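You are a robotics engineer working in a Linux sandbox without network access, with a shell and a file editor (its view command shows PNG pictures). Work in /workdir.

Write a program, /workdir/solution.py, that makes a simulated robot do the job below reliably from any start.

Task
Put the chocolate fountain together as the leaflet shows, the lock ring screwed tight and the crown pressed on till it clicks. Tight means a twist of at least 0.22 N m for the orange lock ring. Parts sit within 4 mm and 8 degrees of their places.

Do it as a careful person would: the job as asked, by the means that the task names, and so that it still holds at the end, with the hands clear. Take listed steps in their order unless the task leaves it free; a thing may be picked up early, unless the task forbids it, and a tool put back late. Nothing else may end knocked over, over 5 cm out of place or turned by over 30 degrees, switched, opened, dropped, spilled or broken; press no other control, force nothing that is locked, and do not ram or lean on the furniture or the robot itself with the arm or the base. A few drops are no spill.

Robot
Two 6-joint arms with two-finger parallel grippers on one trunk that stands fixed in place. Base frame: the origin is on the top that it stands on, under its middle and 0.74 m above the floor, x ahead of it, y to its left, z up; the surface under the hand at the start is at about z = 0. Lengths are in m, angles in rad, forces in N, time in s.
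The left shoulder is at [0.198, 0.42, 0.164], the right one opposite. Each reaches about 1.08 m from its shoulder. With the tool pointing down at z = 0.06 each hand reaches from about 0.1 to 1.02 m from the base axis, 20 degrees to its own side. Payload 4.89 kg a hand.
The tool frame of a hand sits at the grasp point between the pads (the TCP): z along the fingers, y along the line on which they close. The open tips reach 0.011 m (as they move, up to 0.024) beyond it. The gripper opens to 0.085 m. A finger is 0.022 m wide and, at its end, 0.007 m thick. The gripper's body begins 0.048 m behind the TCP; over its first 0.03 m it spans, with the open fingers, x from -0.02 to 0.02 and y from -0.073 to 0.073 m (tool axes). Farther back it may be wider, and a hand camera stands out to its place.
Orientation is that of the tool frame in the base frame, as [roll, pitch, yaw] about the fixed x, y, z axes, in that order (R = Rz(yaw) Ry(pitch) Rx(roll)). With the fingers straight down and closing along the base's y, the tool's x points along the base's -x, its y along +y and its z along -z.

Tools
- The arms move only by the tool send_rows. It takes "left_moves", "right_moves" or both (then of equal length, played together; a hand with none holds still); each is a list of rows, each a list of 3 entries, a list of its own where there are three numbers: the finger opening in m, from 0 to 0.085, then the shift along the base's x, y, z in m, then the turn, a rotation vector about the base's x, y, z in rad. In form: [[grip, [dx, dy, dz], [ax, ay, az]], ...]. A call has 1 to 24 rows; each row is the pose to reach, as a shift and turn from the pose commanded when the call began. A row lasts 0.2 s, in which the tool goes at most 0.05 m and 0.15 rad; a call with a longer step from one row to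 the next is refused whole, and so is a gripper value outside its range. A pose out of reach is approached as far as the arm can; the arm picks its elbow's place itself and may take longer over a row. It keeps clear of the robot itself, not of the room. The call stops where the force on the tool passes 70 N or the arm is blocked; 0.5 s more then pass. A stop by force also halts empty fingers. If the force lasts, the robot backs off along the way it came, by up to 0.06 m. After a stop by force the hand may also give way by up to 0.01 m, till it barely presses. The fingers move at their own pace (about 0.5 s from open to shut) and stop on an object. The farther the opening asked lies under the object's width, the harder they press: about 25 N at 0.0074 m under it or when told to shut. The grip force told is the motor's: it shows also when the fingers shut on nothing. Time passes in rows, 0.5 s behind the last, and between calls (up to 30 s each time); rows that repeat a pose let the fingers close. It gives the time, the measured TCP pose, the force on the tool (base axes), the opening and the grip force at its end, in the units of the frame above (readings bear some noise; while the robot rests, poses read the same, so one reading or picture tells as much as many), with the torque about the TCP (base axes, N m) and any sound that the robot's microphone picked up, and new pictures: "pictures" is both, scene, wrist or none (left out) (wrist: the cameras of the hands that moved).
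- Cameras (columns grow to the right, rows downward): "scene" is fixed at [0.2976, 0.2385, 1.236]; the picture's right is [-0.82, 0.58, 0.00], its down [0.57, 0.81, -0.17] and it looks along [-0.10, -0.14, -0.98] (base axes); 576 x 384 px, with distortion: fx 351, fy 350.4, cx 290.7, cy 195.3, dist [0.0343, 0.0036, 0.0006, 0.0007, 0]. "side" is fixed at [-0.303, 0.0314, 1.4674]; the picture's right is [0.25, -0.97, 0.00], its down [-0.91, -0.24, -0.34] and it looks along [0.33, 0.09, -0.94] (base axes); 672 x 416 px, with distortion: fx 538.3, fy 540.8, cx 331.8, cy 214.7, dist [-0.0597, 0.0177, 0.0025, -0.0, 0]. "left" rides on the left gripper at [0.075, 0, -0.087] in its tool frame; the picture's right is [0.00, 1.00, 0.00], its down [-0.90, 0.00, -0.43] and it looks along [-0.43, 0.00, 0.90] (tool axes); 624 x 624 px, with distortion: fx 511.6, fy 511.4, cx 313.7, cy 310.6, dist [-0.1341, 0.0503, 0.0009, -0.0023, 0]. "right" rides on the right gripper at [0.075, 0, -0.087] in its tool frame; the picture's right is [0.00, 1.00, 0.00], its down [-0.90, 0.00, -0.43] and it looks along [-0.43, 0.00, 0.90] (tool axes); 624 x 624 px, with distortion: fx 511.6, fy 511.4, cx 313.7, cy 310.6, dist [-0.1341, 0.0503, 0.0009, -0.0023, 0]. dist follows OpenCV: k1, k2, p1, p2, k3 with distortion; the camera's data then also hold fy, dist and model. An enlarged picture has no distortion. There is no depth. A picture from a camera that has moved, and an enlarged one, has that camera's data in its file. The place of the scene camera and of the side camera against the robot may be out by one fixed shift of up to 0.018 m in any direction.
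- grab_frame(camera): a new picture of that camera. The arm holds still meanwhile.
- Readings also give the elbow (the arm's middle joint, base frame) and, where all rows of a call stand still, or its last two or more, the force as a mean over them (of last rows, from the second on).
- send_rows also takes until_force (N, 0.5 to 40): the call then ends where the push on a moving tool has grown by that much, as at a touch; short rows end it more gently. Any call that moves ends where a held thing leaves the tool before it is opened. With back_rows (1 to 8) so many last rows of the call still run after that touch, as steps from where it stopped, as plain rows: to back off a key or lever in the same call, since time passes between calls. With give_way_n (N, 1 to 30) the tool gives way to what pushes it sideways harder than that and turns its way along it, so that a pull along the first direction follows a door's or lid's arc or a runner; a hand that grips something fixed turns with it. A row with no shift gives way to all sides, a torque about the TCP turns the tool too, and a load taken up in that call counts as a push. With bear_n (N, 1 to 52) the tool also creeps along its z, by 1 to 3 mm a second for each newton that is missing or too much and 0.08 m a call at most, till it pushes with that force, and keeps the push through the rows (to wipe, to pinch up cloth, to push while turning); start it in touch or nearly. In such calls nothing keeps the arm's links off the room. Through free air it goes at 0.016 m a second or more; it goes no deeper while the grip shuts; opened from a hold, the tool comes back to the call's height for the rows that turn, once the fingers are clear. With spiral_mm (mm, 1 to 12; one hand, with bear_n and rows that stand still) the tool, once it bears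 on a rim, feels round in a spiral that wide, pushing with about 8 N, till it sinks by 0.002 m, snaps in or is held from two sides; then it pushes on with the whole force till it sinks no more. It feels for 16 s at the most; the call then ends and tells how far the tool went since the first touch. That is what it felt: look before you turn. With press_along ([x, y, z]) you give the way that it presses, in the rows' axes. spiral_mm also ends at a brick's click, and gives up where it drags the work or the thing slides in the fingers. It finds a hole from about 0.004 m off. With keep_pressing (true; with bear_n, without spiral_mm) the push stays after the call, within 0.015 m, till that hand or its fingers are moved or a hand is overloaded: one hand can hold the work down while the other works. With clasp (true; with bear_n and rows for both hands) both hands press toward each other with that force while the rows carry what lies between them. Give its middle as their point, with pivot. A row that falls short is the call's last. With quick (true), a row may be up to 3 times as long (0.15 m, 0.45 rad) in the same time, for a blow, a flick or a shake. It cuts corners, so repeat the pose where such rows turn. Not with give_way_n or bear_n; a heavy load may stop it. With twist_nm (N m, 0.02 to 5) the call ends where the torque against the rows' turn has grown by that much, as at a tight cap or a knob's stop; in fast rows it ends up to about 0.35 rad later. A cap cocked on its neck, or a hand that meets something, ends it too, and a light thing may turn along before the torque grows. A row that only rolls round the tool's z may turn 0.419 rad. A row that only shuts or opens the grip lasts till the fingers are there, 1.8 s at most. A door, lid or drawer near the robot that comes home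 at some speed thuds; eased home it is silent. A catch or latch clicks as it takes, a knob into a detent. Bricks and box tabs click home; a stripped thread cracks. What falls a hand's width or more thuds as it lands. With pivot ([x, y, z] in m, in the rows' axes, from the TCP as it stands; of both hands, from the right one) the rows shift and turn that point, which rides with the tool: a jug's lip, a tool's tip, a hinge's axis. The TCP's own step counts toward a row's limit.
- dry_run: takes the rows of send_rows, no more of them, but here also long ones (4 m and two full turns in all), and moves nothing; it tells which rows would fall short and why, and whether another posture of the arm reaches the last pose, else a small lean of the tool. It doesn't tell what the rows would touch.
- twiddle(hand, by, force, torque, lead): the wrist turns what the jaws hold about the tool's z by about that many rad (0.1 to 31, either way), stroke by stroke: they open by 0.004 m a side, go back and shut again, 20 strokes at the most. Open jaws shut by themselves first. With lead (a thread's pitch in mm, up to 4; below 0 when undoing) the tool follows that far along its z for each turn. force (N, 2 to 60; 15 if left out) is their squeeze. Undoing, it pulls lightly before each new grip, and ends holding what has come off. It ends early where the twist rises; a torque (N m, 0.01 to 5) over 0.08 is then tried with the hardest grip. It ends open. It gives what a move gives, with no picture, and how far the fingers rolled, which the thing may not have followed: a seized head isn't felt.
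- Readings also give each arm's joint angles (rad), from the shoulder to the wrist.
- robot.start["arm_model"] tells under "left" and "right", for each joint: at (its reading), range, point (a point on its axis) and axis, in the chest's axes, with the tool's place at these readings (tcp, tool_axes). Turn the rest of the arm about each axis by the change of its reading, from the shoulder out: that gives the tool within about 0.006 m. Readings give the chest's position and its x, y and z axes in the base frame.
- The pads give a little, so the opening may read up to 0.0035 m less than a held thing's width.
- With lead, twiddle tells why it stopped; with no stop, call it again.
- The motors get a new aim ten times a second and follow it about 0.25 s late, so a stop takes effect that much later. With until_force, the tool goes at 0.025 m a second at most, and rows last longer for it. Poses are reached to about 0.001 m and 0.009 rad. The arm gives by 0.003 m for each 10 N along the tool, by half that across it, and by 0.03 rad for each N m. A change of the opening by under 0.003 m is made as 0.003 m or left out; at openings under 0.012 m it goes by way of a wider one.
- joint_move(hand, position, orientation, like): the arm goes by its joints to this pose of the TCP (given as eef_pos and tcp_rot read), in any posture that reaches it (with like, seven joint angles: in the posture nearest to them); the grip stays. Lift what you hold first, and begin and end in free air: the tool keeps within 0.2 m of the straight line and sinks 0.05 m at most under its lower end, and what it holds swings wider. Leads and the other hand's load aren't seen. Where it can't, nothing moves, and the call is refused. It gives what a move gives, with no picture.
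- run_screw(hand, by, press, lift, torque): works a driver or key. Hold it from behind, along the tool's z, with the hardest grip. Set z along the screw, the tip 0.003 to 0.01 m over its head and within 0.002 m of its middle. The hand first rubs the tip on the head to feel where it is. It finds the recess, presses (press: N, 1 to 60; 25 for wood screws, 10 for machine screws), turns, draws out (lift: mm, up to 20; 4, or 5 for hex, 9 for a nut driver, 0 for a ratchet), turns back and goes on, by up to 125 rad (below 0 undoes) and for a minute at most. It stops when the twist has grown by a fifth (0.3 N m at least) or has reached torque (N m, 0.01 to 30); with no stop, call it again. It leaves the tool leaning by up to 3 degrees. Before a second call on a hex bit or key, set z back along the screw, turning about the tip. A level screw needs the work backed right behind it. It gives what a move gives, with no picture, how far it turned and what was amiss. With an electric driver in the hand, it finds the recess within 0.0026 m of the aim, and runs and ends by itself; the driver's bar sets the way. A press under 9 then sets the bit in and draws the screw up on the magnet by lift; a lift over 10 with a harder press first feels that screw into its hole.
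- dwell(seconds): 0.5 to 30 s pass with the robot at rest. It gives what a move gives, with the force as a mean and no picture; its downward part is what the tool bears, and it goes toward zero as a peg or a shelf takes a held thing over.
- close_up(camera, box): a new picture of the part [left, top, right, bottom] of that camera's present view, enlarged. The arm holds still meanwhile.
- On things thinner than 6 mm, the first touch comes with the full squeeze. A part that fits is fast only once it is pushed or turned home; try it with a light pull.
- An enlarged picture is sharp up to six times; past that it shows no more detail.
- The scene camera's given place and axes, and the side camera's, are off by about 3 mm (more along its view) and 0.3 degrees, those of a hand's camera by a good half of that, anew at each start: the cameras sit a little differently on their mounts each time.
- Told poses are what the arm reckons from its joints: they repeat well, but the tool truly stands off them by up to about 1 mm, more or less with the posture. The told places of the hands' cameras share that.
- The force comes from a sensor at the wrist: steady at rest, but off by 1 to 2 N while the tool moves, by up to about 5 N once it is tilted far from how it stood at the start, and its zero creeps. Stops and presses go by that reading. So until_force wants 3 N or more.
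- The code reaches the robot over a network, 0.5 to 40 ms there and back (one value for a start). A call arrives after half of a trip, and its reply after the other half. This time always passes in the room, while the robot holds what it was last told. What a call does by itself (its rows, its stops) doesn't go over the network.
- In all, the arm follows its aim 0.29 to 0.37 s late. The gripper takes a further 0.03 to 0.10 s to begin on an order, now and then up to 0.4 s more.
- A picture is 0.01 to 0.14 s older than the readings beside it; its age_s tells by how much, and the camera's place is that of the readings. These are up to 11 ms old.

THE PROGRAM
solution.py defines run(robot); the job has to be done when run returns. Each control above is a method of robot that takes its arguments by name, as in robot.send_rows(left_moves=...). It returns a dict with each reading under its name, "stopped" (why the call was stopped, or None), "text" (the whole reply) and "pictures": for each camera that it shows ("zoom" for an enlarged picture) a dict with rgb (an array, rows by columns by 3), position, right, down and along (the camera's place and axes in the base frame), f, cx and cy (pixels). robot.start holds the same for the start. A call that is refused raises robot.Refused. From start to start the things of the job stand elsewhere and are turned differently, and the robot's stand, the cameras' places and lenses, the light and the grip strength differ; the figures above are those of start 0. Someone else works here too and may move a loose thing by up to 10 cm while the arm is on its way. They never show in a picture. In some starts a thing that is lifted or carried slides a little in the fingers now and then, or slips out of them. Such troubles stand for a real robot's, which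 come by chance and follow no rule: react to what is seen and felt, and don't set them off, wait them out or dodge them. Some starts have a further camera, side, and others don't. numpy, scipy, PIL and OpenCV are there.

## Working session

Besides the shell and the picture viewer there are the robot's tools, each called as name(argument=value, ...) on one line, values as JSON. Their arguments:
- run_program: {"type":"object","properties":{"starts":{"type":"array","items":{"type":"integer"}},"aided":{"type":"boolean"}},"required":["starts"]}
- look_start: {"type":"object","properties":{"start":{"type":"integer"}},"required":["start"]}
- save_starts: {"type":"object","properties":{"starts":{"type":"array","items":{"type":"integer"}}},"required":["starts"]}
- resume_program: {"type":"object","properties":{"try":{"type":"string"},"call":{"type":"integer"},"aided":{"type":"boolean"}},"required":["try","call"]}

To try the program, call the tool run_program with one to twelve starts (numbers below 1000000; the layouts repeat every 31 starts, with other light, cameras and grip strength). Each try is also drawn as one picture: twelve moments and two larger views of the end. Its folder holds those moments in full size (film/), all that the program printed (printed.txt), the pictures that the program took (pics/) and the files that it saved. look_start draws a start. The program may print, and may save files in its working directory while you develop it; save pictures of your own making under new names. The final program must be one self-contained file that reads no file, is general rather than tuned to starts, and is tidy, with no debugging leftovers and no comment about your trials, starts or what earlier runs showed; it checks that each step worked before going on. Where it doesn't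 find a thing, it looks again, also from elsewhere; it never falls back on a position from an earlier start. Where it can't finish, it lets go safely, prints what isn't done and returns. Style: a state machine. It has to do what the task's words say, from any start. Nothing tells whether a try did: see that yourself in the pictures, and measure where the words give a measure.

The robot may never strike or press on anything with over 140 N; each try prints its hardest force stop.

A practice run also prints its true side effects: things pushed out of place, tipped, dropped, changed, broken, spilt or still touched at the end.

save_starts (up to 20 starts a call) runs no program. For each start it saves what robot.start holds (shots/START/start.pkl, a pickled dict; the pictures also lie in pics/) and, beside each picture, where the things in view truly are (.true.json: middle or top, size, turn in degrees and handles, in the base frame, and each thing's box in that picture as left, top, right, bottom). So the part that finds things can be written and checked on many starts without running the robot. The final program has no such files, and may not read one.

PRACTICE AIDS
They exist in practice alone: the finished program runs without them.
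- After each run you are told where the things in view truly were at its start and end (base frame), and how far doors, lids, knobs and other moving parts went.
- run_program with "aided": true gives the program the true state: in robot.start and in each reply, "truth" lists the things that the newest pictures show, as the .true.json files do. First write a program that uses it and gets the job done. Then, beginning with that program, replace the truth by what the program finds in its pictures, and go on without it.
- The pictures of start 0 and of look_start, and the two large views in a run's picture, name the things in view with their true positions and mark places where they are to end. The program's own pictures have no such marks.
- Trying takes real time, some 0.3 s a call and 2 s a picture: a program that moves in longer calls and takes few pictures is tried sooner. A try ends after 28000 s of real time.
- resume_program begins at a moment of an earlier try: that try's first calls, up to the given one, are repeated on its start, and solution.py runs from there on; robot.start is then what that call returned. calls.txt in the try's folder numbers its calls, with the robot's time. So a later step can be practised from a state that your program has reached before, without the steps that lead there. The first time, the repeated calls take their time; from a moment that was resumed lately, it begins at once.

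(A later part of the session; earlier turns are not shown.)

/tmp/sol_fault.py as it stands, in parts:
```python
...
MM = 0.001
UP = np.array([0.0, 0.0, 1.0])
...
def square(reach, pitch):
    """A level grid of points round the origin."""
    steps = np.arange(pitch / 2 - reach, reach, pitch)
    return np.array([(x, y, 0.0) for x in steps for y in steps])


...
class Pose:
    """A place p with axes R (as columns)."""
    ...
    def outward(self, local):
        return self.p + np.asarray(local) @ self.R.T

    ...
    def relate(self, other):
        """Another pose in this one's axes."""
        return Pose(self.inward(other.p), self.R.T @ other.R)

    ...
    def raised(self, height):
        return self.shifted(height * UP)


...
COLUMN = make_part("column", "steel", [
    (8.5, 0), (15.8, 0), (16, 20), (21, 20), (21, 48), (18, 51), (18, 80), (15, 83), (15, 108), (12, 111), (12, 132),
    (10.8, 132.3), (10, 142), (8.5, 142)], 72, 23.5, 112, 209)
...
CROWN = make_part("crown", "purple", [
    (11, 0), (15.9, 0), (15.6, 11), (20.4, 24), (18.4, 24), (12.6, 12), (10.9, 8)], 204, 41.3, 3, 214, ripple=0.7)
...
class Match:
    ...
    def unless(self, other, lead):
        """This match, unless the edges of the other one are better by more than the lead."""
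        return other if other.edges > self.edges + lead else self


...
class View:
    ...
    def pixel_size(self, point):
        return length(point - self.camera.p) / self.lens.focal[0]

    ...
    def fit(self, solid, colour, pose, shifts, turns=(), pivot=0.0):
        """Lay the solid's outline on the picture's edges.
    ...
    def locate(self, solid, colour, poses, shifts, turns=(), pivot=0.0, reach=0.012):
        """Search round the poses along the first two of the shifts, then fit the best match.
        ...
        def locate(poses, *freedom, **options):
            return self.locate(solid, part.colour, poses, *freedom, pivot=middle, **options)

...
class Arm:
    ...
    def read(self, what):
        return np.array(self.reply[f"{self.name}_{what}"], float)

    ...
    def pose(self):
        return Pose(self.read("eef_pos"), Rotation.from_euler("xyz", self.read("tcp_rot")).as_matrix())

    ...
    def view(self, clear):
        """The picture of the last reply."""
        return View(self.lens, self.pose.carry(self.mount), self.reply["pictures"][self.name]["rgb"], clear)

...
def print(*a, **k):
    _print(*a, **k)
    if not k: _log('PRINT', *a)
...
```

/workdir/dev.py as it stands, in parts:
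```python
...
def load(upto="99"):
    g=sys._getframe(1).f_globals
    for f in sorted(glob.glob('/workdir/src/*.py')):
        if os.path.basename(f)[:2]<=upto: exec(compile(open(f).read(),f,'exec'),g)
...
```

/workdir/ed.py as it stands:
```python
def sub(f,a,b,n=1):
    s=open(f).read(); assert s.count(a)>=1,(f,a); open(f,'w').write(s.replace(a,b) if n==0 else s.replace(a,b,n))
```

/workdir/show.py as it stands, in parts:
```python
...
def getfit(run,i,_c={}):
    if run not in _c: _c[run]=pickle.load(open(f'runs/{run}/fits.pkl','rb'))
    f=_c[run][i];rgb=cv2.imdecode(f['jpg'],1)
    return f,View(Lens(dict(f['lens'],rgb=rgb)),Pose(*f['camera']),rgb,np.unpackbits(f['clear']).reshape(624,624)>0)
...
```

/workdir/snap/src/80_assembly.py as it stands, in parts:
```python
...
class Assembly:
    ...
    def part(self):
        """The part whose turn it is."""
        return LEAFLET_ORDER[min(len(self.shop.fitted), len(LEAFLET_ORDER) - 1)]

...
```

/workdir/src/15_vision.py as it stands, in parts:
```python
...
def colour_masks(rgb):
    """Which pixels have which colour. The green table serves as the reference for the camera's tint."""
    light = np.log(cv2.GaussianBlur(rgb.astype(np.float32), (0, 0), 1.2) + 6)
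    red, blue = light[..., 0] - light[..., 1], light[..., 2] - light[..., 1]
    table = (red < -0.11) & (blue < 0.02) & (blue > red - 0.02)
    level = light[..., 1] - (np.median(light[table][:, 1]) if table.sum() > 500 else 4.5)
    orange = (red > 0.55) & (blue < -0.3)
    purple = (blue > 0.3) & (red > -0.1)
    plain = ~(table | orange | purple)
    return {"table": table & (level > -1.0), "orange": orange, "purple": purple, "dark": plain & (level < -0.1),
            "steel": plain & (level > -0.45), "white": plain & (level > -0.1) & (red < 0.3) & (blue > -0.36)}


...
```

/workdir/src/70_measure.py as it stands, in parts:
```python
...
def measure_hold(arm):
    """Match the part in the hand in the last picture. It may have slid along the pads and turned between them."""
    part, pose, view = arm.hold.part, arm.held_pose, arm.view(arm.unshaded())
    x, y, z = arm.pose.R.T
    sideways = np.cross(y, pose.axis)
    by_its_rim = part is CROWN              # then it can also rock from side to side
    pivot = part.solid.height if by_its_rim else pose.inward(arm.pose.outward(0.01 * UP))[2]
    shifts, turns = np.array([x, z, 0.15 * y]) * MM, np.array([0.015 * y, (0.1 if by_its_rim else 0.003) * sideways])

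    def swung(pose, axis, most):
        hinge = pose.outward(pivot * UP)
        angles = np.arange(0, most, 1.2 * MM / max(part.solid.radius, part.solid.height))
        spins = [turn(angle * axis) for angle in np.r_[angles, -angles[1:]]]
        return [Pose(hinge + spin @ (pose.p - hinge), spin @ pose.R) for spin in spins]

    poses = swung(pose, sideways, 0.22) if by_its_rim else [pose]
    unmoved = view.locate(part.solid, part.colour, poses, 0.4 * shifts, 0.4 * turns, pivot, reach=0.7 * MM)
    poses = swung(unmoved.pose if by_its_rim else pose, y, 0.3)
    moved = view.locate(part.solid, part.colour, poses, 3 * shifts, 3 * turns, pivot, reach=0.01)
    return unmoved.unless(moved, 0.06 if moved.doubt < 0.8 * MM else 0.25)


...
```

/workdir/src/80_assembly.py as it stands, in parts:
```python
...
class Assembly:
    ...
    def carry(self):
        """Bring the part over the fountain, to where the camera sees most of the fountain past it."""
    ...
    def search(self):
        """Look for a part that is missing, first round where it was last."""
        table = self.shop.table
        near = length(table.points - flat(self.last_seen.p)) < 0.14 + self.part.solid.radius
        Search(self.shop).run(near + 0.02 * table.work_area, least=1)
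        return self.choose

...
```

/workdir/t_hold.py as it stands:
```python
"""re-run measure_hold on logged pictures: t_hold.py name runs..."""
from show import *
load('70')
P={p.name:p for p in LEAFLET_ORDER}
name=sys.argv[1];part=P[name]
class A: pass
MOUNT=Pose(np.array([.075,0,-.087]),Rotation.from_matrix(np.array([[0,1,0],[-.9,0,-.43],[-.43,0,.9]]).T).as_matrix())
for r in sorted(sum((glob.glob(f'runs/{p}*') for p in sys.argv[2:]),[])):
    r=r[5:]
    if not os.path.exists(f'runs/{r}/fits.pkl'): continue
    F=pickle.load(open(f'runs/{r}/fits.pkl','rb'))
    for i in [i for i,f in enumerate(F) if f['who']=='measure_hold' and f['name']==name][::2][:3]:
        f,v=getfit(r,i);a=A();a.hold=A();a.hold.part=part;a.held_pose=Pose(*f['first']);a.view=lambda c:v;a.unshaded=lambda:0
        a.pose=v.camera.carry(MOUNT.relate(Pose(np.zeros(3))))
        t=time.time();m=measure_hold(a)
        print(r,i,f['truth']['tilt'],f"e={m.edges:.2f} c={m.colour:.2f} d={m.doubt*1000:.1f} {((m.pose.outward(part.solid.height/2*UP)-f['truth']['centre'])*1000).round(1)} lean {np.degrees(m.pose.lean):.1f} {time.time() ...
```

```bash
cd /workdir && python3 show.py 039_start628:30 039_start628:32 039_start628:46 039_start631:30 039_start25:30 039_start640:30; grep -h "measure_hold column" runs/039_start{631,25,640}/log.txt | cut -c1-200; cat dev.py; echo; for f in runs/0[1-3]*/log.txt; do grep -H "measure_hold" $f; done | awk '{print}' > /tmp/holds.txt; wc -l /tmp/holds.txt; python3 - <<'EOF'
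import re
rows=[]
for l in open('/tmp/holds.txt'):
    m=re.match(r'runs/(\S+)/log.txt:\s+fit#(\d+) measure_hold (.*?) e=([-\d.]+) c=([-\d.]+) d=(\S+) p=.*moved=\[(.*?)\] lean=(\S+)(?: true_err \[(.*?)\] tilt (\S+))?',l)
    if not m: continue
    r,i,n,e,c,d,mv,lean,te,tilt=m.groups()
    mv=[float(x) for x in mv.split()]; te=[float(x) for x in te.split()] if te else None
    if int(r[:3])<18: continue
    if max(map(abs,mv))>3 or (te and max(map(abs,te))>2.5) or float(e)<0.5: print(r,i,n,e,c,d,mv,lean,te,tilt)
EOF
```

```text
   fit#35 measure_hold column e=0.89 c=-0.43 d=0.27 p=[371.1 -11.5 228. ] moved=[ 0.1  0.  -0. ] lean=0.2 true_err [ 0.3  0.4 -1. ] tilt 0
   fit#31 measure_hold column e=0.79 c=0.30 d=0.27 p=[327.8 127.3 229.1] moved=[-0.4  0.2  0.1] lean=0.6 true_err [ 0.4 -0.3  0.1] tilt 1
   fit#31 measure_hold column e=0.87 c=-0.12 d=0.25 p=[316.9  53.6 228.5] moved=[-0.3  0.3 -0.2] lean=0.2 true_err [ 0.8 -0.1 -0.5] tilt 0
"""dev helpers: load the sources"""
import glob,pickle,sys,time,os
def load(upto="99"):
    g=sys._getframe(1).f_globals
    for f in sorted(glob.glob('/workdir/src/*.py')):
        if os.path.basename(f)[:2]<=upto: exec(compile(open(f).read(),f,'exec'),g)
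NAMES={'fountain base':'base','fountain basin':'basin','orange lock ring':'lock ring','white auger':'auger','fountain column':'column','large tier':'large tier','medium tier':'medium tier','small tier':'small tier','purple crown':'crown'}

844 /tmp/holds.txt
018_start1 22 auger 0.75 0.54 1.70 [-2.1, 0.8, 10.1] 2.0 [-0.5, 0.2, 9.5] 0
018_start1 36 column 0.46 0.44 0.34 [-0.4, -0.7, -0.5] 0.2 [0.9, -0.3, 4.6] 1
018_start1 37 column 0.89 0.47 0.38 [0.3, 0.5, -5.8] 0.6 [1.1, 0.0, -0.7] 1
018_start1 42 large tier 0.49 0.98 0.22 [-0.2, -0.2, -0.0] 0.3 [0.6, -0.1, -0.3] 0
018_start1 55 small tier 0.43 0.50 0.25 [0.1, -0.0, 0.0] 0.3 [0.6, 0.5, -0.2] 0
018_start1 62 crown 0.48 0.56 0.47 [-0.1, 1.7, 4.6] 2.0 [0.1, 1.0, 5.0] 0
018_start10 7 basin 0.46 0.30 0.16 [1.5, 2.3, 13.4] 14.6 [-0.2, -1.6, 13.0] 0
018_start10 22 auger 0.78 0.54 1.50 [-1.5, 0.1, 6.6] 1.1 [-0.9, -0.5, 7.0] 0
018_start18 7 basin 0.91 0.42 0.08 [0.0, 0.1, -3.3] 0.2 [0.1, 0.2, 0.6] 0
018_start18 8 basin 0.91 0.42 0.09 [-0.0, 0.1, -3.4] 0.3 [0.1, 0.3, 0.5] 0
018_start18 23 auger 0.65 0.12 1.37 [5.2, -3.3, 9.3] 4.9 [-0.1, 0.9, 8.8] 0
018_start18 65 crown 0.45 0.52 0.39 [-0.3, 1.3, -2.8] 7.4 [0.3, 0.1, -2.9] 0
018_start21 28 auger 0.76 0.15 1.55 [0.1, -0.1, 5.0] 2.0 [-0.8, 0.5, 4.6] 0
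018_start29 24 auger 0.80 0.19 1.18 [3.1, -2.5, 3.7] 3.2 [0.2, 0.9, 3.4] 0
018_start29 26 auger 0.72 0.14 0.40 [-0.5, 0.2, -0.2] 0.2 [-1.0, 1.6, 3.8] 2
018_start29 27 auger 0.61 0.27 1.34 [4.7, -6.0, -1.1] 6.0 [-0.8, 1.4, 2.4] 2
018_start29 29 auger 0.74 0.11 0.40 [-0.5, 0.4, -0.0] 0.3 [-1.9, 2.1, 3.1] 2
020_start124 24 auger 0.58 0.31 2.09 [2.0, -1.9, -5.8] 1.7 [4.0, -3.0, -6.3] 0
020_start127 15 lock ring 0.45 1.00 0.27 [-0.0, -0.3, -0.7] 6.7 [0.0, 0.8, -0.8] 1
020_start127 24 auger 0.67 0.03 1.79 [-1.5, 3.6, 3.2] 3.8 [0.1, -0.5, 3.3] 0
020_start127 62 crown 0.43 0.94 0.26 [-0.2, -0.2, 0.2] 0.4 [0.5, 0.1, 0.2] 1
020_start127 63 crown 0.43 0.97 0.39 [0.3, -0.2, 0.0] 1.1 [0.9, -0.0, 0.0] 1
020_start132 14 lock ring 0.16 0.78 0.34 [0.7, -1.2, 0.1] 0.1 [-1.5, 2.0, 1.2] 5
020_start132 15 lock ring 0.92 1.00 0.22 [2.0, -3.8, -1.1] 4.4 [-0.4, -0.1, -0.0] 5
020_start132 61 crown 0.47 0.58 0.28 [-0.1, -0.2, 0.2] 0.3 [0.1, -0.1, 0.0] 0
020_start132 62 crown 0.49 0.59 0.40 [-0.3, -0.7, -0.7] 0.6 [-0.2, -0.6, -0.9] 0
020_start134 26 auger 0.66 0.56 1.82 [2.9, 0.4, -0.4] 3.4 [-2.9, -0.1, -0.9] 0
020_start134 66 crown 0.48 0.61 0.26 [-0.3, 0.0, 0.0] 0.3 [-0.9, -0.3, -0.5] 0
020_start135 44 auger 0.61 -0.03 1.92 [0.4, 0.3, -7.6] 4.4 [-4.6, -1.7, -7.5] 0
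020_start135 53 column 0.39 -0.17 0.48 [13.0, 5.6, 3.9] 7.5 [4.6, 2.5, 2.8] 0
020_start135 79 crown 0.25 0.83 0.30 [0.5, -0.5, 0.3] 0.0 [1.3, 0.4, -1.4] 5
020_start135 80 crown 0.27 0.71 0.44 [-0.4, 0.4, 3.9] 0.7 [0.5, 1.2, 2.1] 5
020_start135 81 crown 0.27 0.83 0.30 [0.4, -0.3, 0.3] 0.0 [0.6, -0.2, -1.7] 5
020_start135 82 crown 0.34 0.75 0.42 [0.6, -2.0, 0.5] 2.5 [0.6, -1.4, -1.5] 5
020_start135 83 crown 0.26 0.83 0.30 [0.4, -0.4, 0.3] 0.0 [1.1, 0.5, -1.4] 5
020_start135 84 crown 0.27 0.71 0.43 [-0.6, 0.4, 3.8] 0.7 [0.2, 1.2, 2.0] 5
020_start135 85 crown 0.31 0.86 0.30 [0.3, -0.3, 0.3] 0.0 [1.5, 0.2, -1.9] 5
020_start135 86 crown 0.26 0.71 0.44 [-0.6, 0.4, 3.8] 0.8 [0.6, 0.7, 1.7] 5
020_start135 87 crown 0.27 0.86 0.30 [0.3, -0.3, 0.3] 0.0 [1.0, 0.7, -1.9] 5
020_start135 88 crown 0.30 0.78 0.47 [1.0, -1.9, 0.2] 2.7 [1.3, -0.4, -2.0] 5
020_start135 89 crown 0.27 0.83 0.30 [0.3, -0.3, 0.3] 0.1 [1.3, 0.3, -1.4] 5
020_start135 90 crown 0.32 0.76 0.49 [1.5, -2.2, -0.5] 3.4 [2.0, -1.1, -2.2] 5
020_start135 91 crown 0.28 0.86 0.30 [0.3, -0.3, 0.3] 0.0 [1.3, 0.4, -1.6] 5
020_start135 92 crown 0.25 0.75 0.44 [-0.7, 0.4, 4.6] 0.1 [0.2, 1.2, 2.6] 5
020_start135 93 crown 0.27 0.81 0.30 [0.3, -0.3, 0.3] 0.0 [1.5, 0.2, -1.8] 6
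020_start135 94 crown 0.28 0.71 0.42 [-0.5, 0.4, 3.9] 0.8 [0.8, 0.9, 1.7] 6
020_start135 95 crown 0.28 0.82 0.30 [0.3, -0.3, 0.2] 0.1 [1.2, 0.1, -2.1] 6
020_start135 96 crown 0.27 0.73 0.43 [-0.6, 0.4, 4.0] 0.7 [0.5, 0.8, 1.7] 6
020_start135 97 crown 0.27 0.83 0.30 [0.4, -0.4, 0.3] 0.0 [1.3, -0.1, -1.2] 6
020_start135 98 crown 0.28 0.73 0.44 [-0.6, 0.6, 4.7] 0.4 [0.3, 0.9, 3.2] 6
020_start135 99 crown 0.28 0.83 0.30 [0.3, -0.3, 0.3] 0.1 [0.8, 0.2, -1.5] 6
020_start135 100 crown 0.27 0.73 0.44 [-0.6, 0.5, 4.2] 0.7 [0.1, 0.9, 2.5] 6
020_start135 101 crown 0.25 0.72 0.31 [0.3, -0.3, 0.2] 0.3 [0.9, 0.4, -1.3] 6
020_start135 102 crown 0.34 0.50 0.40 [-1.6, 0.4, 3.8] 1.9 [-0.7, 0.9, 2.2] 6
020_start141 27 auger 0.49 0.23 0.47 [-0.1, -0.7, -0.5] 0.1 [0.6, -2.2, 0.9] 1
020_start141 28 auger 0.52 0.21 1.66 [-3.6, 14.3, -2.0] 8.7 [-0.4, 1.5, -1.5] 1
020_start141 68 crown 0.27 0.76 0.30 [0.4, -0.2, 0.3] 0.1 [0.4, 1.7, -1.1] 7
020_start141 69 crown 0.27 0.72 0.44 [-0.6, 0.0, 2.7] 3.9 [-1.2, 2.3, 1.2] 7
020_start141 70 crown 0.31 0.79 0.29 [0.4, -0.2, 0.4] 0.1 [0.3, 1.1, -1.1] 7
020_start141 71 crown 0.31 0.73 0.45 [0.5, -0.2, 1.3] 0.7 [0.4, 1.2, -0.2] 7
020_start141 72 crown 0.27 0.76 0.30 [0.4, -0.2, 0.3] 0.1 [0.8, 0.9, -1.5] 7
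020_start141 73 crown 0.34 0.74 0.46 [3.5, -1.5, -3.3] 4.1 [3.2, 0.1, -5.0] 7
020_start141 74 crown 0.26 0.76 0.30 [0.4, -0.2, 0.3] 0.3 [1.1, 1.6, -1.4] 7
020_start141 75 crown 0.23 0.72 0.44 [-0.2, 0.3, 2.3] 4.9 [-0.4, 2.7, 0.6] 7
020_start141 76 crown 0.27 0.79 0.30 [0.4, -0.2, 0.4] 0.1 [1.2, 1.2, -1.3] 7
020_start141 77 crown 0.34 0.71 0.40 [1.6, -2.1, 0.5] 6.7 [1.2, 0.0, -1.2] 7
020_start141 78 crown 0.26 0.76 0.30 [0.4, -0.2, 0.3] 0.1 [0.7, 1.0, -1.1] 7
020_start141 79 crown 0.28 0.71 0.46 [0.6, -0.7, 1.2] 1.3 [0.7, 0.7, -0.2] 7
020_start141 80 crown 0.26 0.79 0.31 [0.4, -0.2, 0.3] 0.6 [1.3, 0.8, -0.8] 7
020_start141 81 crown 0.33 0.72 0.47 [4.2, -1.9, -4.1] 4.3 [4.1, -0.4, -5.3] 7
020_start141 82 crown 0.26 0.83 0.30 [0.4, -0.2, 0.2] 0.1 [1.1, 0.9, -1.5] 7
020_start141 83 crown 0.28 0.71 0.44 [0.2, -0.6, 1.6] 0.9 [0.8, 0.7, -0.1] 7
020_start141 84 crown 0.26 0.76 0.30 [0.4, -0.2, 0.3] 0.1 [0.2, 1.1, -1.7] 7
020_start141 85 crown 0.22 0.72 0.46 [-0.1, 0.3, 2.0] 4.7 [-1.1, 2.1, -0.1] 7
020_start141 86 crown 0.27 0.76 0.30 [0.4, -0.2, 0.3] 0.1 [1.2, 1.5, -0.9] 7
020_start141 87 crown 0.33 0.77 0.49 [4.9, -2.5, -4.6] 6.6 [4.7, -0.1, -5.9] 7
020_start141 88 crown 0.26 0.76 0.30 [0.4, -0.2, 0.2] 0.1 [0.8, 1.1, -1.1] 8
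020_start141 89 crown 0.26 0.69 0.47 [0.8, -0.8, 0.9] 1.5 [1.0, 0.8, -0.5] 8
020_start141 90 crown 0.23 0.83 0.31 [0.3, 0.3, 0.3] 0.5 [-1.4, 1.1, -1.8] 7
020_start141 91 crown 0.26 0.75 0.47 [-0.7, -0.3, 4.3] 0.4 [-2.3, 0.4, 2.2] 7
020_start148 10 basin 0.38 -0.23 0.14 [0.4, 0.4, -1.4] 5.0 [2.0, 1.6, -1.5] 1
020_start148 30 auger 0.48 -0.28 2.50 [13.9, -42.0, 2.1] 14.7 [8.3, -23.7, -0.4] 0
020_start154 14 lock ring 0.28 0.21 0.28 [-0.2, -0.1, -0.2] 0.2 [-0.9, -0.3, -4.9] 1
020_start154 15 lock ring 0.82 1.00 0.23 [1.9, 0.5, 5.0] 0.3 [1.2, 0.3, 0.3] 1
020_start154 27 auger 0.76 0.27 1.68 [-0.0, -0.7, 8.0] 0.6 [0.7, -1.1, 8.5] 0
020_start29 31 auger 0.76 0.05 1.69 [-1.9, 1.3, 3.3] 1.8 [0.6, -0.2, 2.7] 1
020_start29 65 crown 0.50 0.62 0.40 [0.2, -1.3, -3.2] 6.5 [0.6, -0.5, -3.7] 1
022_start163 48 small tier 0.86 0.50 0.21 [-0.2, 0.4, -6.7] 0.1 [-0.8, -0.5, 1.7] 0
022_start171 53 small tier 0.91 0.55 0.20 [-0.7, 1.0, -5.9] 1.5 [-0.6, -1.1, 1.3] 1
022_start172 30 column 0.86 0.09 0.40 [-0.4, -0.8, -12.1] 0.3 [0.4, -1.0, -0.7] 0
024_start2 39 auger 0.31 0.63 0.41 [0.3, 0.1, 0.2] 89.8 [-0.0, -0.1, 1.4] 92
024_start2 40 auger 0.31 0.62 0.42 [0.3, 0.1, 0.2] 90.3 [0.4, -0.7, 1.5] 92
024_start2 41 auger 0.34 0.57 0.41 [0.3, 0.1, 0.2] 89.8 [0.3, 0.1, 1.5] 91
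024_start2 42 auger 0.37 0.56 0.40 [0.2, 0.1, 0.2] 90.2 [-0.3, -0.7, 1.2] 92
024_start2 43 auger 0.35 0.58 0.39 [0.2, 0.1, 0.2] 90.2 [-0.0, 0.2, 1.3] 92
024_start2 44 auger 0.37 0.59 0.39 [0.2, 0.1, 0.2] 89.8 [-0.2, -0.2, 1.9] 91
024_start2 45 auger 0.40 0.58 0.39 [0.2, 0.1, 0.2] 89.9 [-0.1, -0.0, 1.2] 91
024_start2 46 auger 0.46 0.62 0.39 [0.1, 0.0, 0.0] 90.2 [0.4, 0.1, 1.0] 92
024_start2 47 auger 0.48 0.80 0.39 [-0.0, -0.0, -0.0] 89.9 [0.1, 0.5, 0.9] 91
024_start3 6 basin 0.81 0.66 0.11 [0.1, -0.1, -3.8] 0.2 [1.0, -0.8, 0.9] 0
024_start4 26 auger 0.39 0.79 0.43 [-0.5, 0.9, 0.4] 0.3 [0.1, 0.7, 2.7] 1
024_start4 27 auger 0.43 0.79 0.43 [-0.5, 0.9, 0.4] 0.5 [-1.0, 0.9, 3.5] 1
024_start5 49 auger 0.43 -0.09 0.51 [-0.1, 0.0, 0.2] 0.5 [-1.0, -1.8, 3.7] 0
024_start6 40 auger 0.41 0.08 0.42 [0.1, 0.1, -0.2] 0.1 [0.2, 0.5, 1.8] 1
024_start7 44 auger 0.28 0.70 0.48 [-0.3, 0.4, 0.2] 0.0 [-0.6, 0.3, 2.7] 0
024_start7 45 auger 0.25 0.70 0.51 [-0.3, 0.4, 0.2] 0.1 [0.2, 0.2, 2.9] 0
024_start7 46 auger 0.27 0.70 0.50 [-0.2, 0.4, 0.3] 0.1 [-0.1, 0.0, 2.0] 0
024_start7 47 auger 0.26 0.69 0.50 [-0.2, 0.3, 0.2] 0.4 [-0.3, 0.4, 2.5] 1
024_start7 48 auger 0.23 0.68 0.51 [-0.1, 0.1, 0.2] 0.2 [-0.3, 0.4, 2.6] 0
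024_start7 49 auger 0.27 0.68 0.46 [-0.2, 0.3, 0.3] 0.1 [-0.1, 1.0, 2.2] 0
024_start7 50 auger 0.29 0.68 0.47 [-0.2, 0.2, 0.2] 0.1 [-0.1, 0.4, 2.0] 0
024_start7 51 auger 0.27 0.72 0.48 [-0.2, 0.2, 0.3] 0.2 [-0.5, 0.7, 3.1] 0
024_start7 52 auger 0.29 0.01 0.48 [-0.2, -0.2, 0.3] 0.3 [-0.1, -1.0, 2.5] 0
026_start1 32 auger 0.50 0.60 1.83 [0.2, -0.2, 6.6] 94.0 [0.5, -0.5, 2.3] 92
026_start1 44 auger 0.23 0.08 0.43 [-0.1, -0.1, 0.1] 0.2 [1.0, 0.7, -0.5] 0
026_start9 33 auger 0.47 0.37 0.42 [-0.1, 0.2, 0.1] 0.3 [-1.3, 0.0, -0.9] 1
027_start329 9 basin 0.92 -0.05 0.09 [0.1, 0.2, -3.8] 0.7 None None
027_start329 31 column 0.88 0.01 0.41 [-0.6, -0.2, -16.6] 0.1 None None
027_start330 8 basin 0.94 0.65 0.09 [-0.2, 0.4, -5.6] 0.2 None None
028_start373 55 small tier 0.89 0.46 0.24 [1.0, 0.0, -3.6] 0.3 None None
028_start375 17 lock ring 0.69 1.00 0.24 [3.3, 1.0, 5.4] 0.6 None None
028_start375 37 column 0.91 0.21 0.40 [-1.6, -2.0, -4.6] 1.2 None None
028_start377 48 medium tier 0.93 0.54 0.16 [-0.5, 0.3, -4.1] 0.3 None None
028_start401 42 column 0.88 0.12 0.38 [-0.1, 1.1, -18.4] 0.6 None None
028_start401 60 medium tier 0.84 0.91 0.19 [0.6, -1.1, -10.2] 1.7 None None
030_start638 9 column 0.89 -0.46 0.10 [-1.2, -0.5, -4.7] 1.9 [0.8, 0.0, 0.5] 2
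030_start638 66 crown 0.91 0.64 0.44 [4.2, 0.7, 0.6] 10.3 [0.2, 0.1, -0.9] 12
031_start23 37 auger 0.33 0.25 0.40 [-0.0, 0.1, 0.0] 0.3 [0.0, 0.1, 0.4] 1
031_start27 28 auger 0.64 0.32 1.90 [-0.7, -0.1, 0.5] 102.8 [-0.5, 0.3, -16.4] 90
031_start27 31 auger 0.27 0.37 0.43 [-1.4, -0.4, 0.2] 0.5 [-0.1, 0.3, 0.2] 0
031_start28 32 auger 0.39 0.71 0.29 [0.2, 0.1, 0.8] 89.9 [0.7, 0.7, 0.6] 90
031_start30 28 auger 0.42 0.01 0.42 [0.0, 0.0, -0.0] 0.4 [0.7, -0.2, 1.0] 0
032_start6 8 basin 0.96 0.54 0.08 [0.0, 0.1, -3.2] 0.4 [-0.4, -0.0, -0.0] 0
032_start6 28 auger 0.42 0.42 0.40 [0.1, -0.1, -0.0] 0.3 [-1.2, 0.8, 0.5] 0
039_start628 30 column 0.31 -0.21 0.33 [-0.2, -0.1, -0.6] 0.1 [-0.0, 0.6, 15.6] 0
039_start628 32 column 0.39 -0.46 0.74 [14.6, 3.6, -10.4] 0.5 [16.1, 4.0, 6.3] 1
039_start628 34 column 0.31 -0.22 0.34 [-0.1, 0.0, -0.2] 0.3 [-0.0, 0.6, 17.2] 0
039_start628 36 column 0.35 -0.11 0.75 [28.1, 7.3, -1.0] 11.5 [14.4, 3.8, 15.7] 1
039_start628 38 column 0.30 -0.18 0.34 [0.5, 0.2, -0.1] 0.2 [0.8, 0.2, 20.4] 0
039_start628 40 column 0.27 -0.22 0.34 [0.1, 0.0, -0.1] 0.1 [-0.6, 0.3, 20.8] 1
039_start628 42 column 0.30 -0.18 0.70 [24.6, 6.4, 4.9] 11.9 [10.6, 2.5, 23.9] 0
039_start628 44 column 0.47 -0.54 0.66 [14.6, 3.4, -13.7] 1.0 [15.9, 3.6, 6.4] 0
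039_start628 46 column 0.32 -0.01 0.36 [-0.0, 0.1, -0.2] 0.2 [-3.8, -1.5, 2.0] 19
039_start628 48 column 0.30 0.01 0.36 [0.4, 0.1, 0.0] 0.0 [-1.8, -1.5, 3.2] 17
039_start628 50 column 0.30 -0.02 0.36 [-0.1, 0.0, 0.1] 0.3 [-2.9, -0.9, 2.8] 18
039_start628 52 column 0.30 -0.01 0.37 [-0.4, -0.0, -0.3] 0.4 [-3.0, -0.9, 2.0] 18
039_start628 54 column 0.43 0.03 0.79 [21.2, 5.1, 3.0] 4.2 [13.1, 3.0, 4.1] 18
039_start628 56 column 0.28 0.27 0.41 [1.3, 0.4, -0.2] 0.4 [13.7, 3.1, 3.2] 14
039_start638 20 basin 0.94 0.49 0.09 [-0.0, -0.3, -3.5] 0.4 [0.3, 0.3, 0.5] 0
```

View /workdir/m.png

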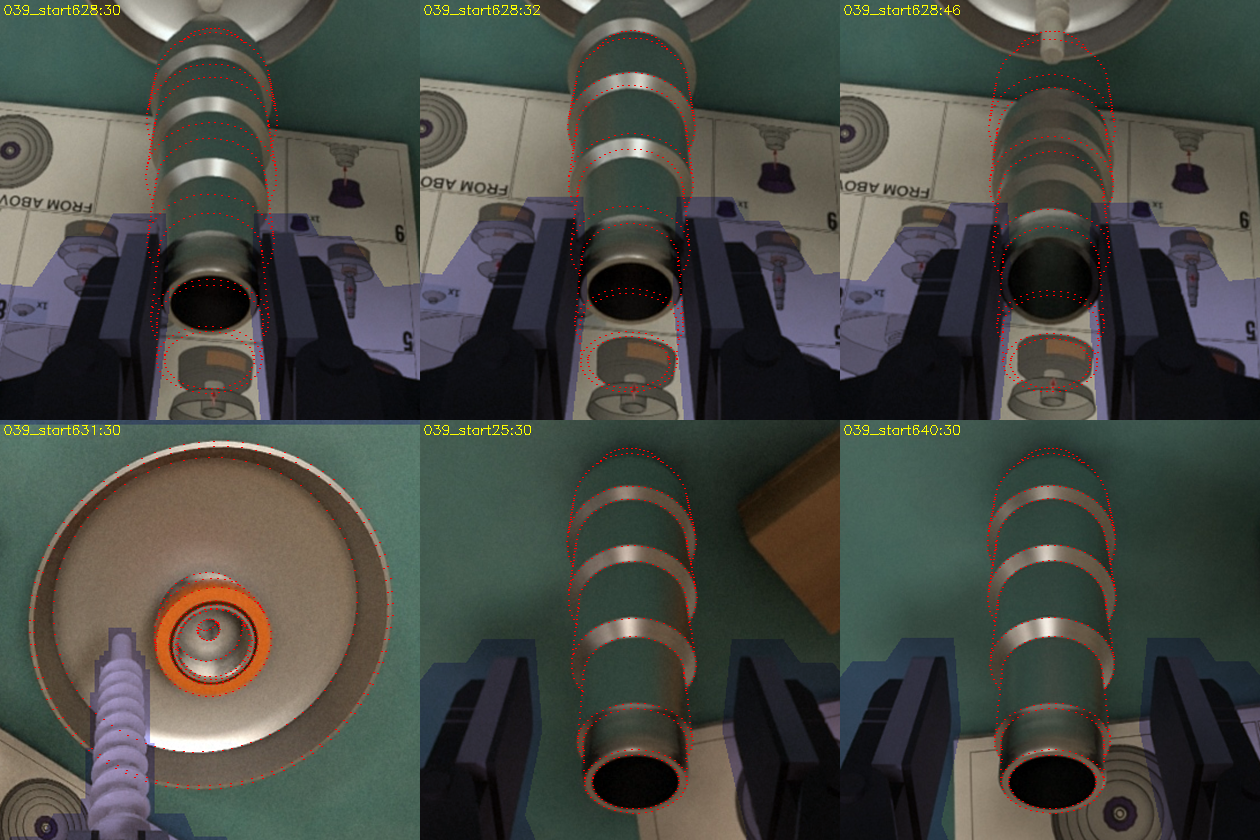

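```bash
cd /workdir && python3 - <<'EOF'
from ed import sub
sub('src/70_measure.py','''    unmoved = view.locate(part.solid, part.colour, poses, 0.4 * shifts, 0.4 * turns, pivot, reach=0.7 * MM)
    poses = swung(unmoved.pose if by_its_rim else pose, y, 0.3)
    moved = view.locate(part.solid, part.colour, poses, 3 * shifts, 3 * turns, pivot, reach=0.01)
    return unmoved.unless(moved, 0.06 if moved.doubt < 0.8 * MM else 0.25)
''','''    match = view.locate(part.solid, part.colour, poses, 0.4 * shifts, 0.4 * turns, pivot, reach=0.7 * MM)
    start = match.pose if by_its_rim else pose
    for slide in (0.0, 0.01, 0.02) if part is COLUMN else (0.0,):
        poses = swung(start.raised(-slide), y, 0.4 if slide else 0.3)
        moved = view.locate(part.solid, part.colour, poses, 3 * shifts, 3 * turns, pivot, reach=0.01)
        if moved.edges > 0.5:
            match = match.unless(moved, 0.06 if moved.doubt < 0.8 * MM else 0.25)
        if match.edges > 0.7:
            break
    return match
''')
s=open('t_hold.py').read()
s=s.replace("[::2][:3]","[:14]").replace("print(r,i,f['truth']['tilt'],","if not f['truth']: f['truth']=dict(tilt=None,centre=Pose(*f['pose']).outward(part.solid.height/2*UP))\n        print(r,i,f['truth']['tilt'],")
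open('t_hold.py','w').write(s)
EOF
python3 t_hold.py column 039_start628 018_start1 020_start135 022_start172 027_start329 028_start401 028_start375 030_start638 | cut -c1-150
```

```text
018_start1 33 0 e=0.90 c=0.47 d=0.3 [ 0.5  0.6 -0.4] lean 0.2 0.4s
018_start1 34 0 e=0.90 c=0.47 d=0.3 [ 0.5  0.6 -0.4] lean 0.2 0.5s
018_start1 36 1 e=0.89 c=0.49 d=0.4 [ 1.1 -0.  -0.7] lean 0.6 0.4s
018_start1 37 1 e=0.89 c=0.49 d=0.4 [ 1.1 -0.  -0.7] lean 0.6 0.5s
018_start10 27 1 e=0.91 c=0.35 d=0.2 [0.4 0.1 0.2] lean 0.4 0.4s
018_start10 28 1 e=0.91 c=0.35 d=0.2 [0.4 0.1 0.2] lean 0.4 0.4s
018_start18 32 0 e=0.82 c=0.59 d=0.1 [-0.4 -0.4 -0.1] lean 0.6 0.6s
018_start18 33 0 e=0.82 c=0.59 d=0.1 [-0.4 -0.4 -0.1] lean 0.6 0.6s
018_start18 39 0 e=0.92 c=0.59 d=0.3 [-0.6 -0.7 -1. ] lean 0.2 0.5s
018_start18 40 0 e=0.92 c=0.59 d=0.3 [-0.6 -0.7 -1. ] lean 0.2 0.4s
020_start135 52 0 e=0.84 c=-0.04 d=0.3 [ 0.3  0.9 -0.4] lean 0.4 0.4s
020_start135 53 0 e=0.84 c=-0.04 d=0.3 [ 0.3  0.9 -0.4] lean 0.4 0.4s
022_start172 30 0 e=0.86 c=0.14 d=0.4 [ 0.4 -1.  -0.7] lean 0.3 0.3s
027_start329 31 None e=0.87 c=0.01 d=0.4 [-0.  0.  0.] lean 0.1 0.3s
028_start375 37 None e=0.91 c=0.21 d=0.4 [ 0.   0.  -0.1] lean 1.2 0.3s
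028_start401 42 None e=0.89 c=0.17 d=0.4 [ 0.   0.1 -0.1] lean 0.5 0.8s
030_start638 9 2 e=0.89 c=-0.46 d=0.1 [0.8 0.  0.5] lean 1.9 0.4s
030_start638 36 0 e=0.91 c=0.35 d=0.3 [0.2 0.5 0.4] lean 0.2 0.3s
039_start628 30 0 e=0.33 c=-0.25 d=0.3 [-0.   0.6 15.6] lean 0.1 1.1s
039_start628 32 1 e=0.31 c=-0.22 d=0.3 [ 1.1  0.3 16.2] lean 0.5 1.1s
039_start628 34 0 e=0.83 c=-0.42 d=0.4 [ 0.1  0.6 -0.5] lean 0.5 0.7s
039_start628 36 1 e=0.85 c=-0.42 d=0.4 [0.3 0.  0.1] lean 0.6 0.7s
039_start628 38 0 e=0.87 c=-0.39 d=0.4 [0.7 0.3 0.1] lean 0.1 0.7s
039_start628 40 1 e=0.85 c=-0.44 d=0.4 [0.1 0.4 0.8] lean 0.7 0.7s
039_start628 42 0 e=0.85 c=-0.39 d=0.4 [0.6 0.1 0.5] lean 0.1 0.7s
039_start628 44 0 e=0.85 c=-0.39 d=0.4 [ 0.3 -0.4  0.3] lean 0.1 0.7s
039_start628 46 19 e=0.84 c=-0.19 d=0.6 [ 0.6  0.1 -0.6] lean 19.1 0.7s
039_start628 48 17 e=0.84 c=-0.17 d=0.6 [ 0.1 -0.4  0. ] lean 16.9 0.8s
039_start628 50 18 e=0.84 c=-0.14 d=0.6 [0.3 0.4 0. ] lean 17.9 0.7s
039_start628 52 18 e=0.65 c=-0.15 d=0.8 [ 4.5  1.4 -6.2] lean 17.1 1.0s
039_start628 54 18 e=0.87 c=-0.14 d=0.6 [ 0.5  0.5 -0.9] lean 17.5 0.8s
039_start628 56 14 e=0.29 c=0.30 d=0.4 [13.8  3.1  3.2] lean 0.5 1.2s
```

```bash
cd /workdir && cat > t_f.py <<'EOF'
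from show import *
load('70')
MOUNT=Pose(np.array([.075,0,-.087]),Rotation.from_matrix(np.array([[0,1,0],[-.9,0,-.43],[-.43,0,.9]]).T).as_matrix())
for i in (30,32,52,56):
    f,v=getfit('039_start628',i);pose=Pose(*f['first']);tool=v.camera.carry(MOUNT.relate(Pose(np.zeros(3))))
    x,y,z=tool.R.T
    for slide in (0.01,0.016,0.02):
        p=pose.raised(-slide);c=v.reduced
        steps=square(0.01,1.3*c.pixel_size(p.p))[:,:2]@np.array([x,z])
        m=c.search(COLUMN.solid,'steel',p,steps)
        shifts,turns=np.array([x,z,0.15*y])*MM,np.array([0.015*y,0.003*np.cross(y,pose.axis)])
        m2=c.fit(COLUMN.solid,'steel',m.pose,3*shifts,3*turns,0.12);m3=v.fit(COLUMN.solid,'steel',m2.pose,3*shifts,3*turns,0.12)
        print(i,slide,round(c.pixel_size(p.p)*1000,2),[f"e={k.edges:.2f} c={k.colour:.2f} {((k.pose.outward(0.071*UP)-f['truth']['centre'])*1000).round(1)}" for k in (m,m2,m3)])
EOF
python3 t_f.py
```

```text
30 0.01 1.4 ['e=0.85 c=-0.30 [ 3.3  1.6 -2.6]', 'e=0.90 c=-0.32 [ 0.7  0.8 -1.7]', 'e=0.87 c=-0.44 [ 0.   0.6 -0.2]']
30 0.016 1.44 ['e=0.85 c=-0.26 [ 4.2  1.8 -3.2]', 'e=0.91 c=-0.32 [ 1.   0.9 -2.3]', 'e=0.87 c=-0.44 [ 0.   0.6 -0.2]']
30 0.02 1.46 ['e=0.86 c=-0.33 [ 1.7  1.1 -4. ]', 'e=0.90 c=-0.32 [ 0.8  0.8 -1.8]', 'e=0.87 c=-0.44 [ 0.   0.6 -0.2]']
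32 0.01 1.4 ['e=0.83 c=-0.28 [ 4.3  1.2 -0.3]', 'e=0.90 c=-0.32 [ 1.5  0.3 -0.5]', 'e=0.86 c=-0.45 [1.  0.2 0.2]']
32 0.016 1.44 ['e=0.86 c=-0.31 [ 5.4  1.5 -2.7]', 'e=0.92 c=-0.30 [ 2.   0.5 -1.9]', 'e=0.87 c=-0.45 [1.1 0.2 0.1]']
32 0.02 1.46 ['e=0.85 c=-0.29 [0.  0.1 3.7]', 'e=0.89 c=-0.32 [0.6 0.2 1.5]', 'e=0.86 c=-0.45 [1.  0.2 0.3]']
52 0.01 1.51 ['e=0.56 c=-0.01 [ 5.4  1.3 -3.1]', 'e=0.54 c=0.01 [ 6.5  1.4 -3.3]', 'e=0.43 c=-0.03 [ 7.4  2.1 -2.9]']
52 0.016 1.54 ['e=0.54 c=-0.06 [ 4.5  1.  -3.3]', 'e=0.58 c=-0.01 [ 4.2  0.9 -3.1]', 'e=0.39 c=-0.09 [ 3.9  0.3 -2.2]']
52 0.02 1.56 ['e=0.46 c=-0.04 [  7.4   2.  -25.4]', 'e=0.54 c=-0.07 [ 10.4   2.9 -25.9]', 'e=0.36 c=-0.11 [ 11.1   3.1 -27.2]']
56 0.01 1.56 ['e=0.58 c=0.29 [15.1  3.4  2.7]', 'e=0.51 c=0.12 [14.3  3.3  2.1]', 'e=0.32 c=0.30 [14.2  3.4  2.6]']
56 0.016 1.59 ['e=0.59 c=0.28 [15.1  3.4 -5.4]', 'e=0.46 c=0.30 [17.3  4.1 -4.3]', 'e=0.35 c=0.27 [16.9  4.2 -3.6]']
56 0.02 1.61 ['e=0.58 c=0.30 [16.8  3.9 -7.2]', 'e=0.49 c=0.30 [18.3  4.3 -6.3]', 'e=0.36 c=0.26 [17.8  4.5 -5.2]']
```

```bash
cd /workdir && python3 - <<'EOF'
from ed import sub
sub('src/15_vision.py','''            "steel": plain & (level > -0.45), "white": plain & (level > -0.1) & (red < 0.3) & (blue > -0.36)}''','''            "steel": plain & (level > -0.45), "white": plain & (level > -0.1) & (red < 0.3) & (blue > -0.36),
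            "any": np.ones_like(plain)}''')
sub('src/70_measure.py','''    match = view.locate(part.solid, part.colour, poses, 0.4 * shifts''','''    match = view.locate(part.solid, colour, poses, 0.4 * shifts''')
sub('src/70_measure.py','''        moved = view.locate(part.solid, part.colour, poses, 3 * shifts''','''        moved = view.locate(part.solid, colour, poses, 3 * shifts''')
sub('src/70_measure.py','''    by_its_rim = part is CROWN  ''','''    colour = "any" if part is COLUMN else part.colour       # in the air, the column's sides mirror the table
    by_its_rim = part is CROWN  ''')
EOF
python3 t_hold.py column 01[89] 02 03 > /tmp/c.txt; wc -l /tmp/c.txt; python3 - <<'EOF'
import re
for l in open('/tmp/c.txt'):
    m=re.search(r'e=(\S+) .*\[(.*)\]',l);e=float(m[1]);v=[abs(float(x)) for x in m[2].split()]
    if e<0.75 or max(v)>1.6 or '039_start628' in l: print(l.strip())
EOF
```

```text
110 /tmp/c.txt
027_start320 35 None e=0.70 c=0.00 d=0.3 [-0. -0.  0.] lean 0.2 1.1s
028_start381 32 None e=0.74 c=0.00 d=0.3 [ 0.  0. -0.] lean 0.1 0.3s
039_start628 30 0 e=0.79 c=0.00 d=0.6 [-0.5  0.4  1. ] lean 0.3 0.3s
039_start628 32 1 e=0.77 c=0.00 d=0.6 [ 0.2 -0.   2.4] lean 0.6 0.3s
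039_start628 34 0 e=0.83 c=0.00 d=0.4 [-0.   0.5 -0.3] lean 0.4 0.3s
039_start628 36 1 e=0.85 c=0.00 d=0.4 [0.2 0.  0.3] lean 0.6 0.3s
039_start628 38 0 e=0.86 c=0.00 d=0.5 [0.6 0.3 0.2] lean 0.1 0.3s
039_start628 40 1 e=0.84 c=0.00 d=0.5 [0.  0.4 1. ] lean 0.7 0.3s
039_start628 42 0 e=0.85 c=0.00 d=0.5 [0.5 0.1 0.9] lean 0.3 0.4s
039_start628 44 0 e=0.85 c=0.00 d=0.4 [ 0.3 -0.4  0.4] lean 0.1 0.3s
039_start628 46 19 e=0.84 c=0.00 d=0.6 [ 0.5  0.1 -0.4] lean 19.1 1.2s
039_start628 48 17 e=0.85 c=0.00 d=0.6 [ 0.1 -0.4  0.2] lean 17.0 0.8s
039_start628 50 18 e=0.84 c=0.00 d=0.6 [0.2 0.4 0.2] lean 18.0 0.8s
039_start628 52 18 e=0.85 c=0.00 d=0.6 [1.1 0.6 0.1] lean 18.1 0.8s
039_start628 54 18 e=0.88 c=0.00 d=0.6 [ 0.4  0.5 -0.7] lean 17.5 0.8s
039_start628 56 14 e=0.29 c=0.00 d=0.4 [13.8  3.1  3.2] lean 0.5 1.2s
```

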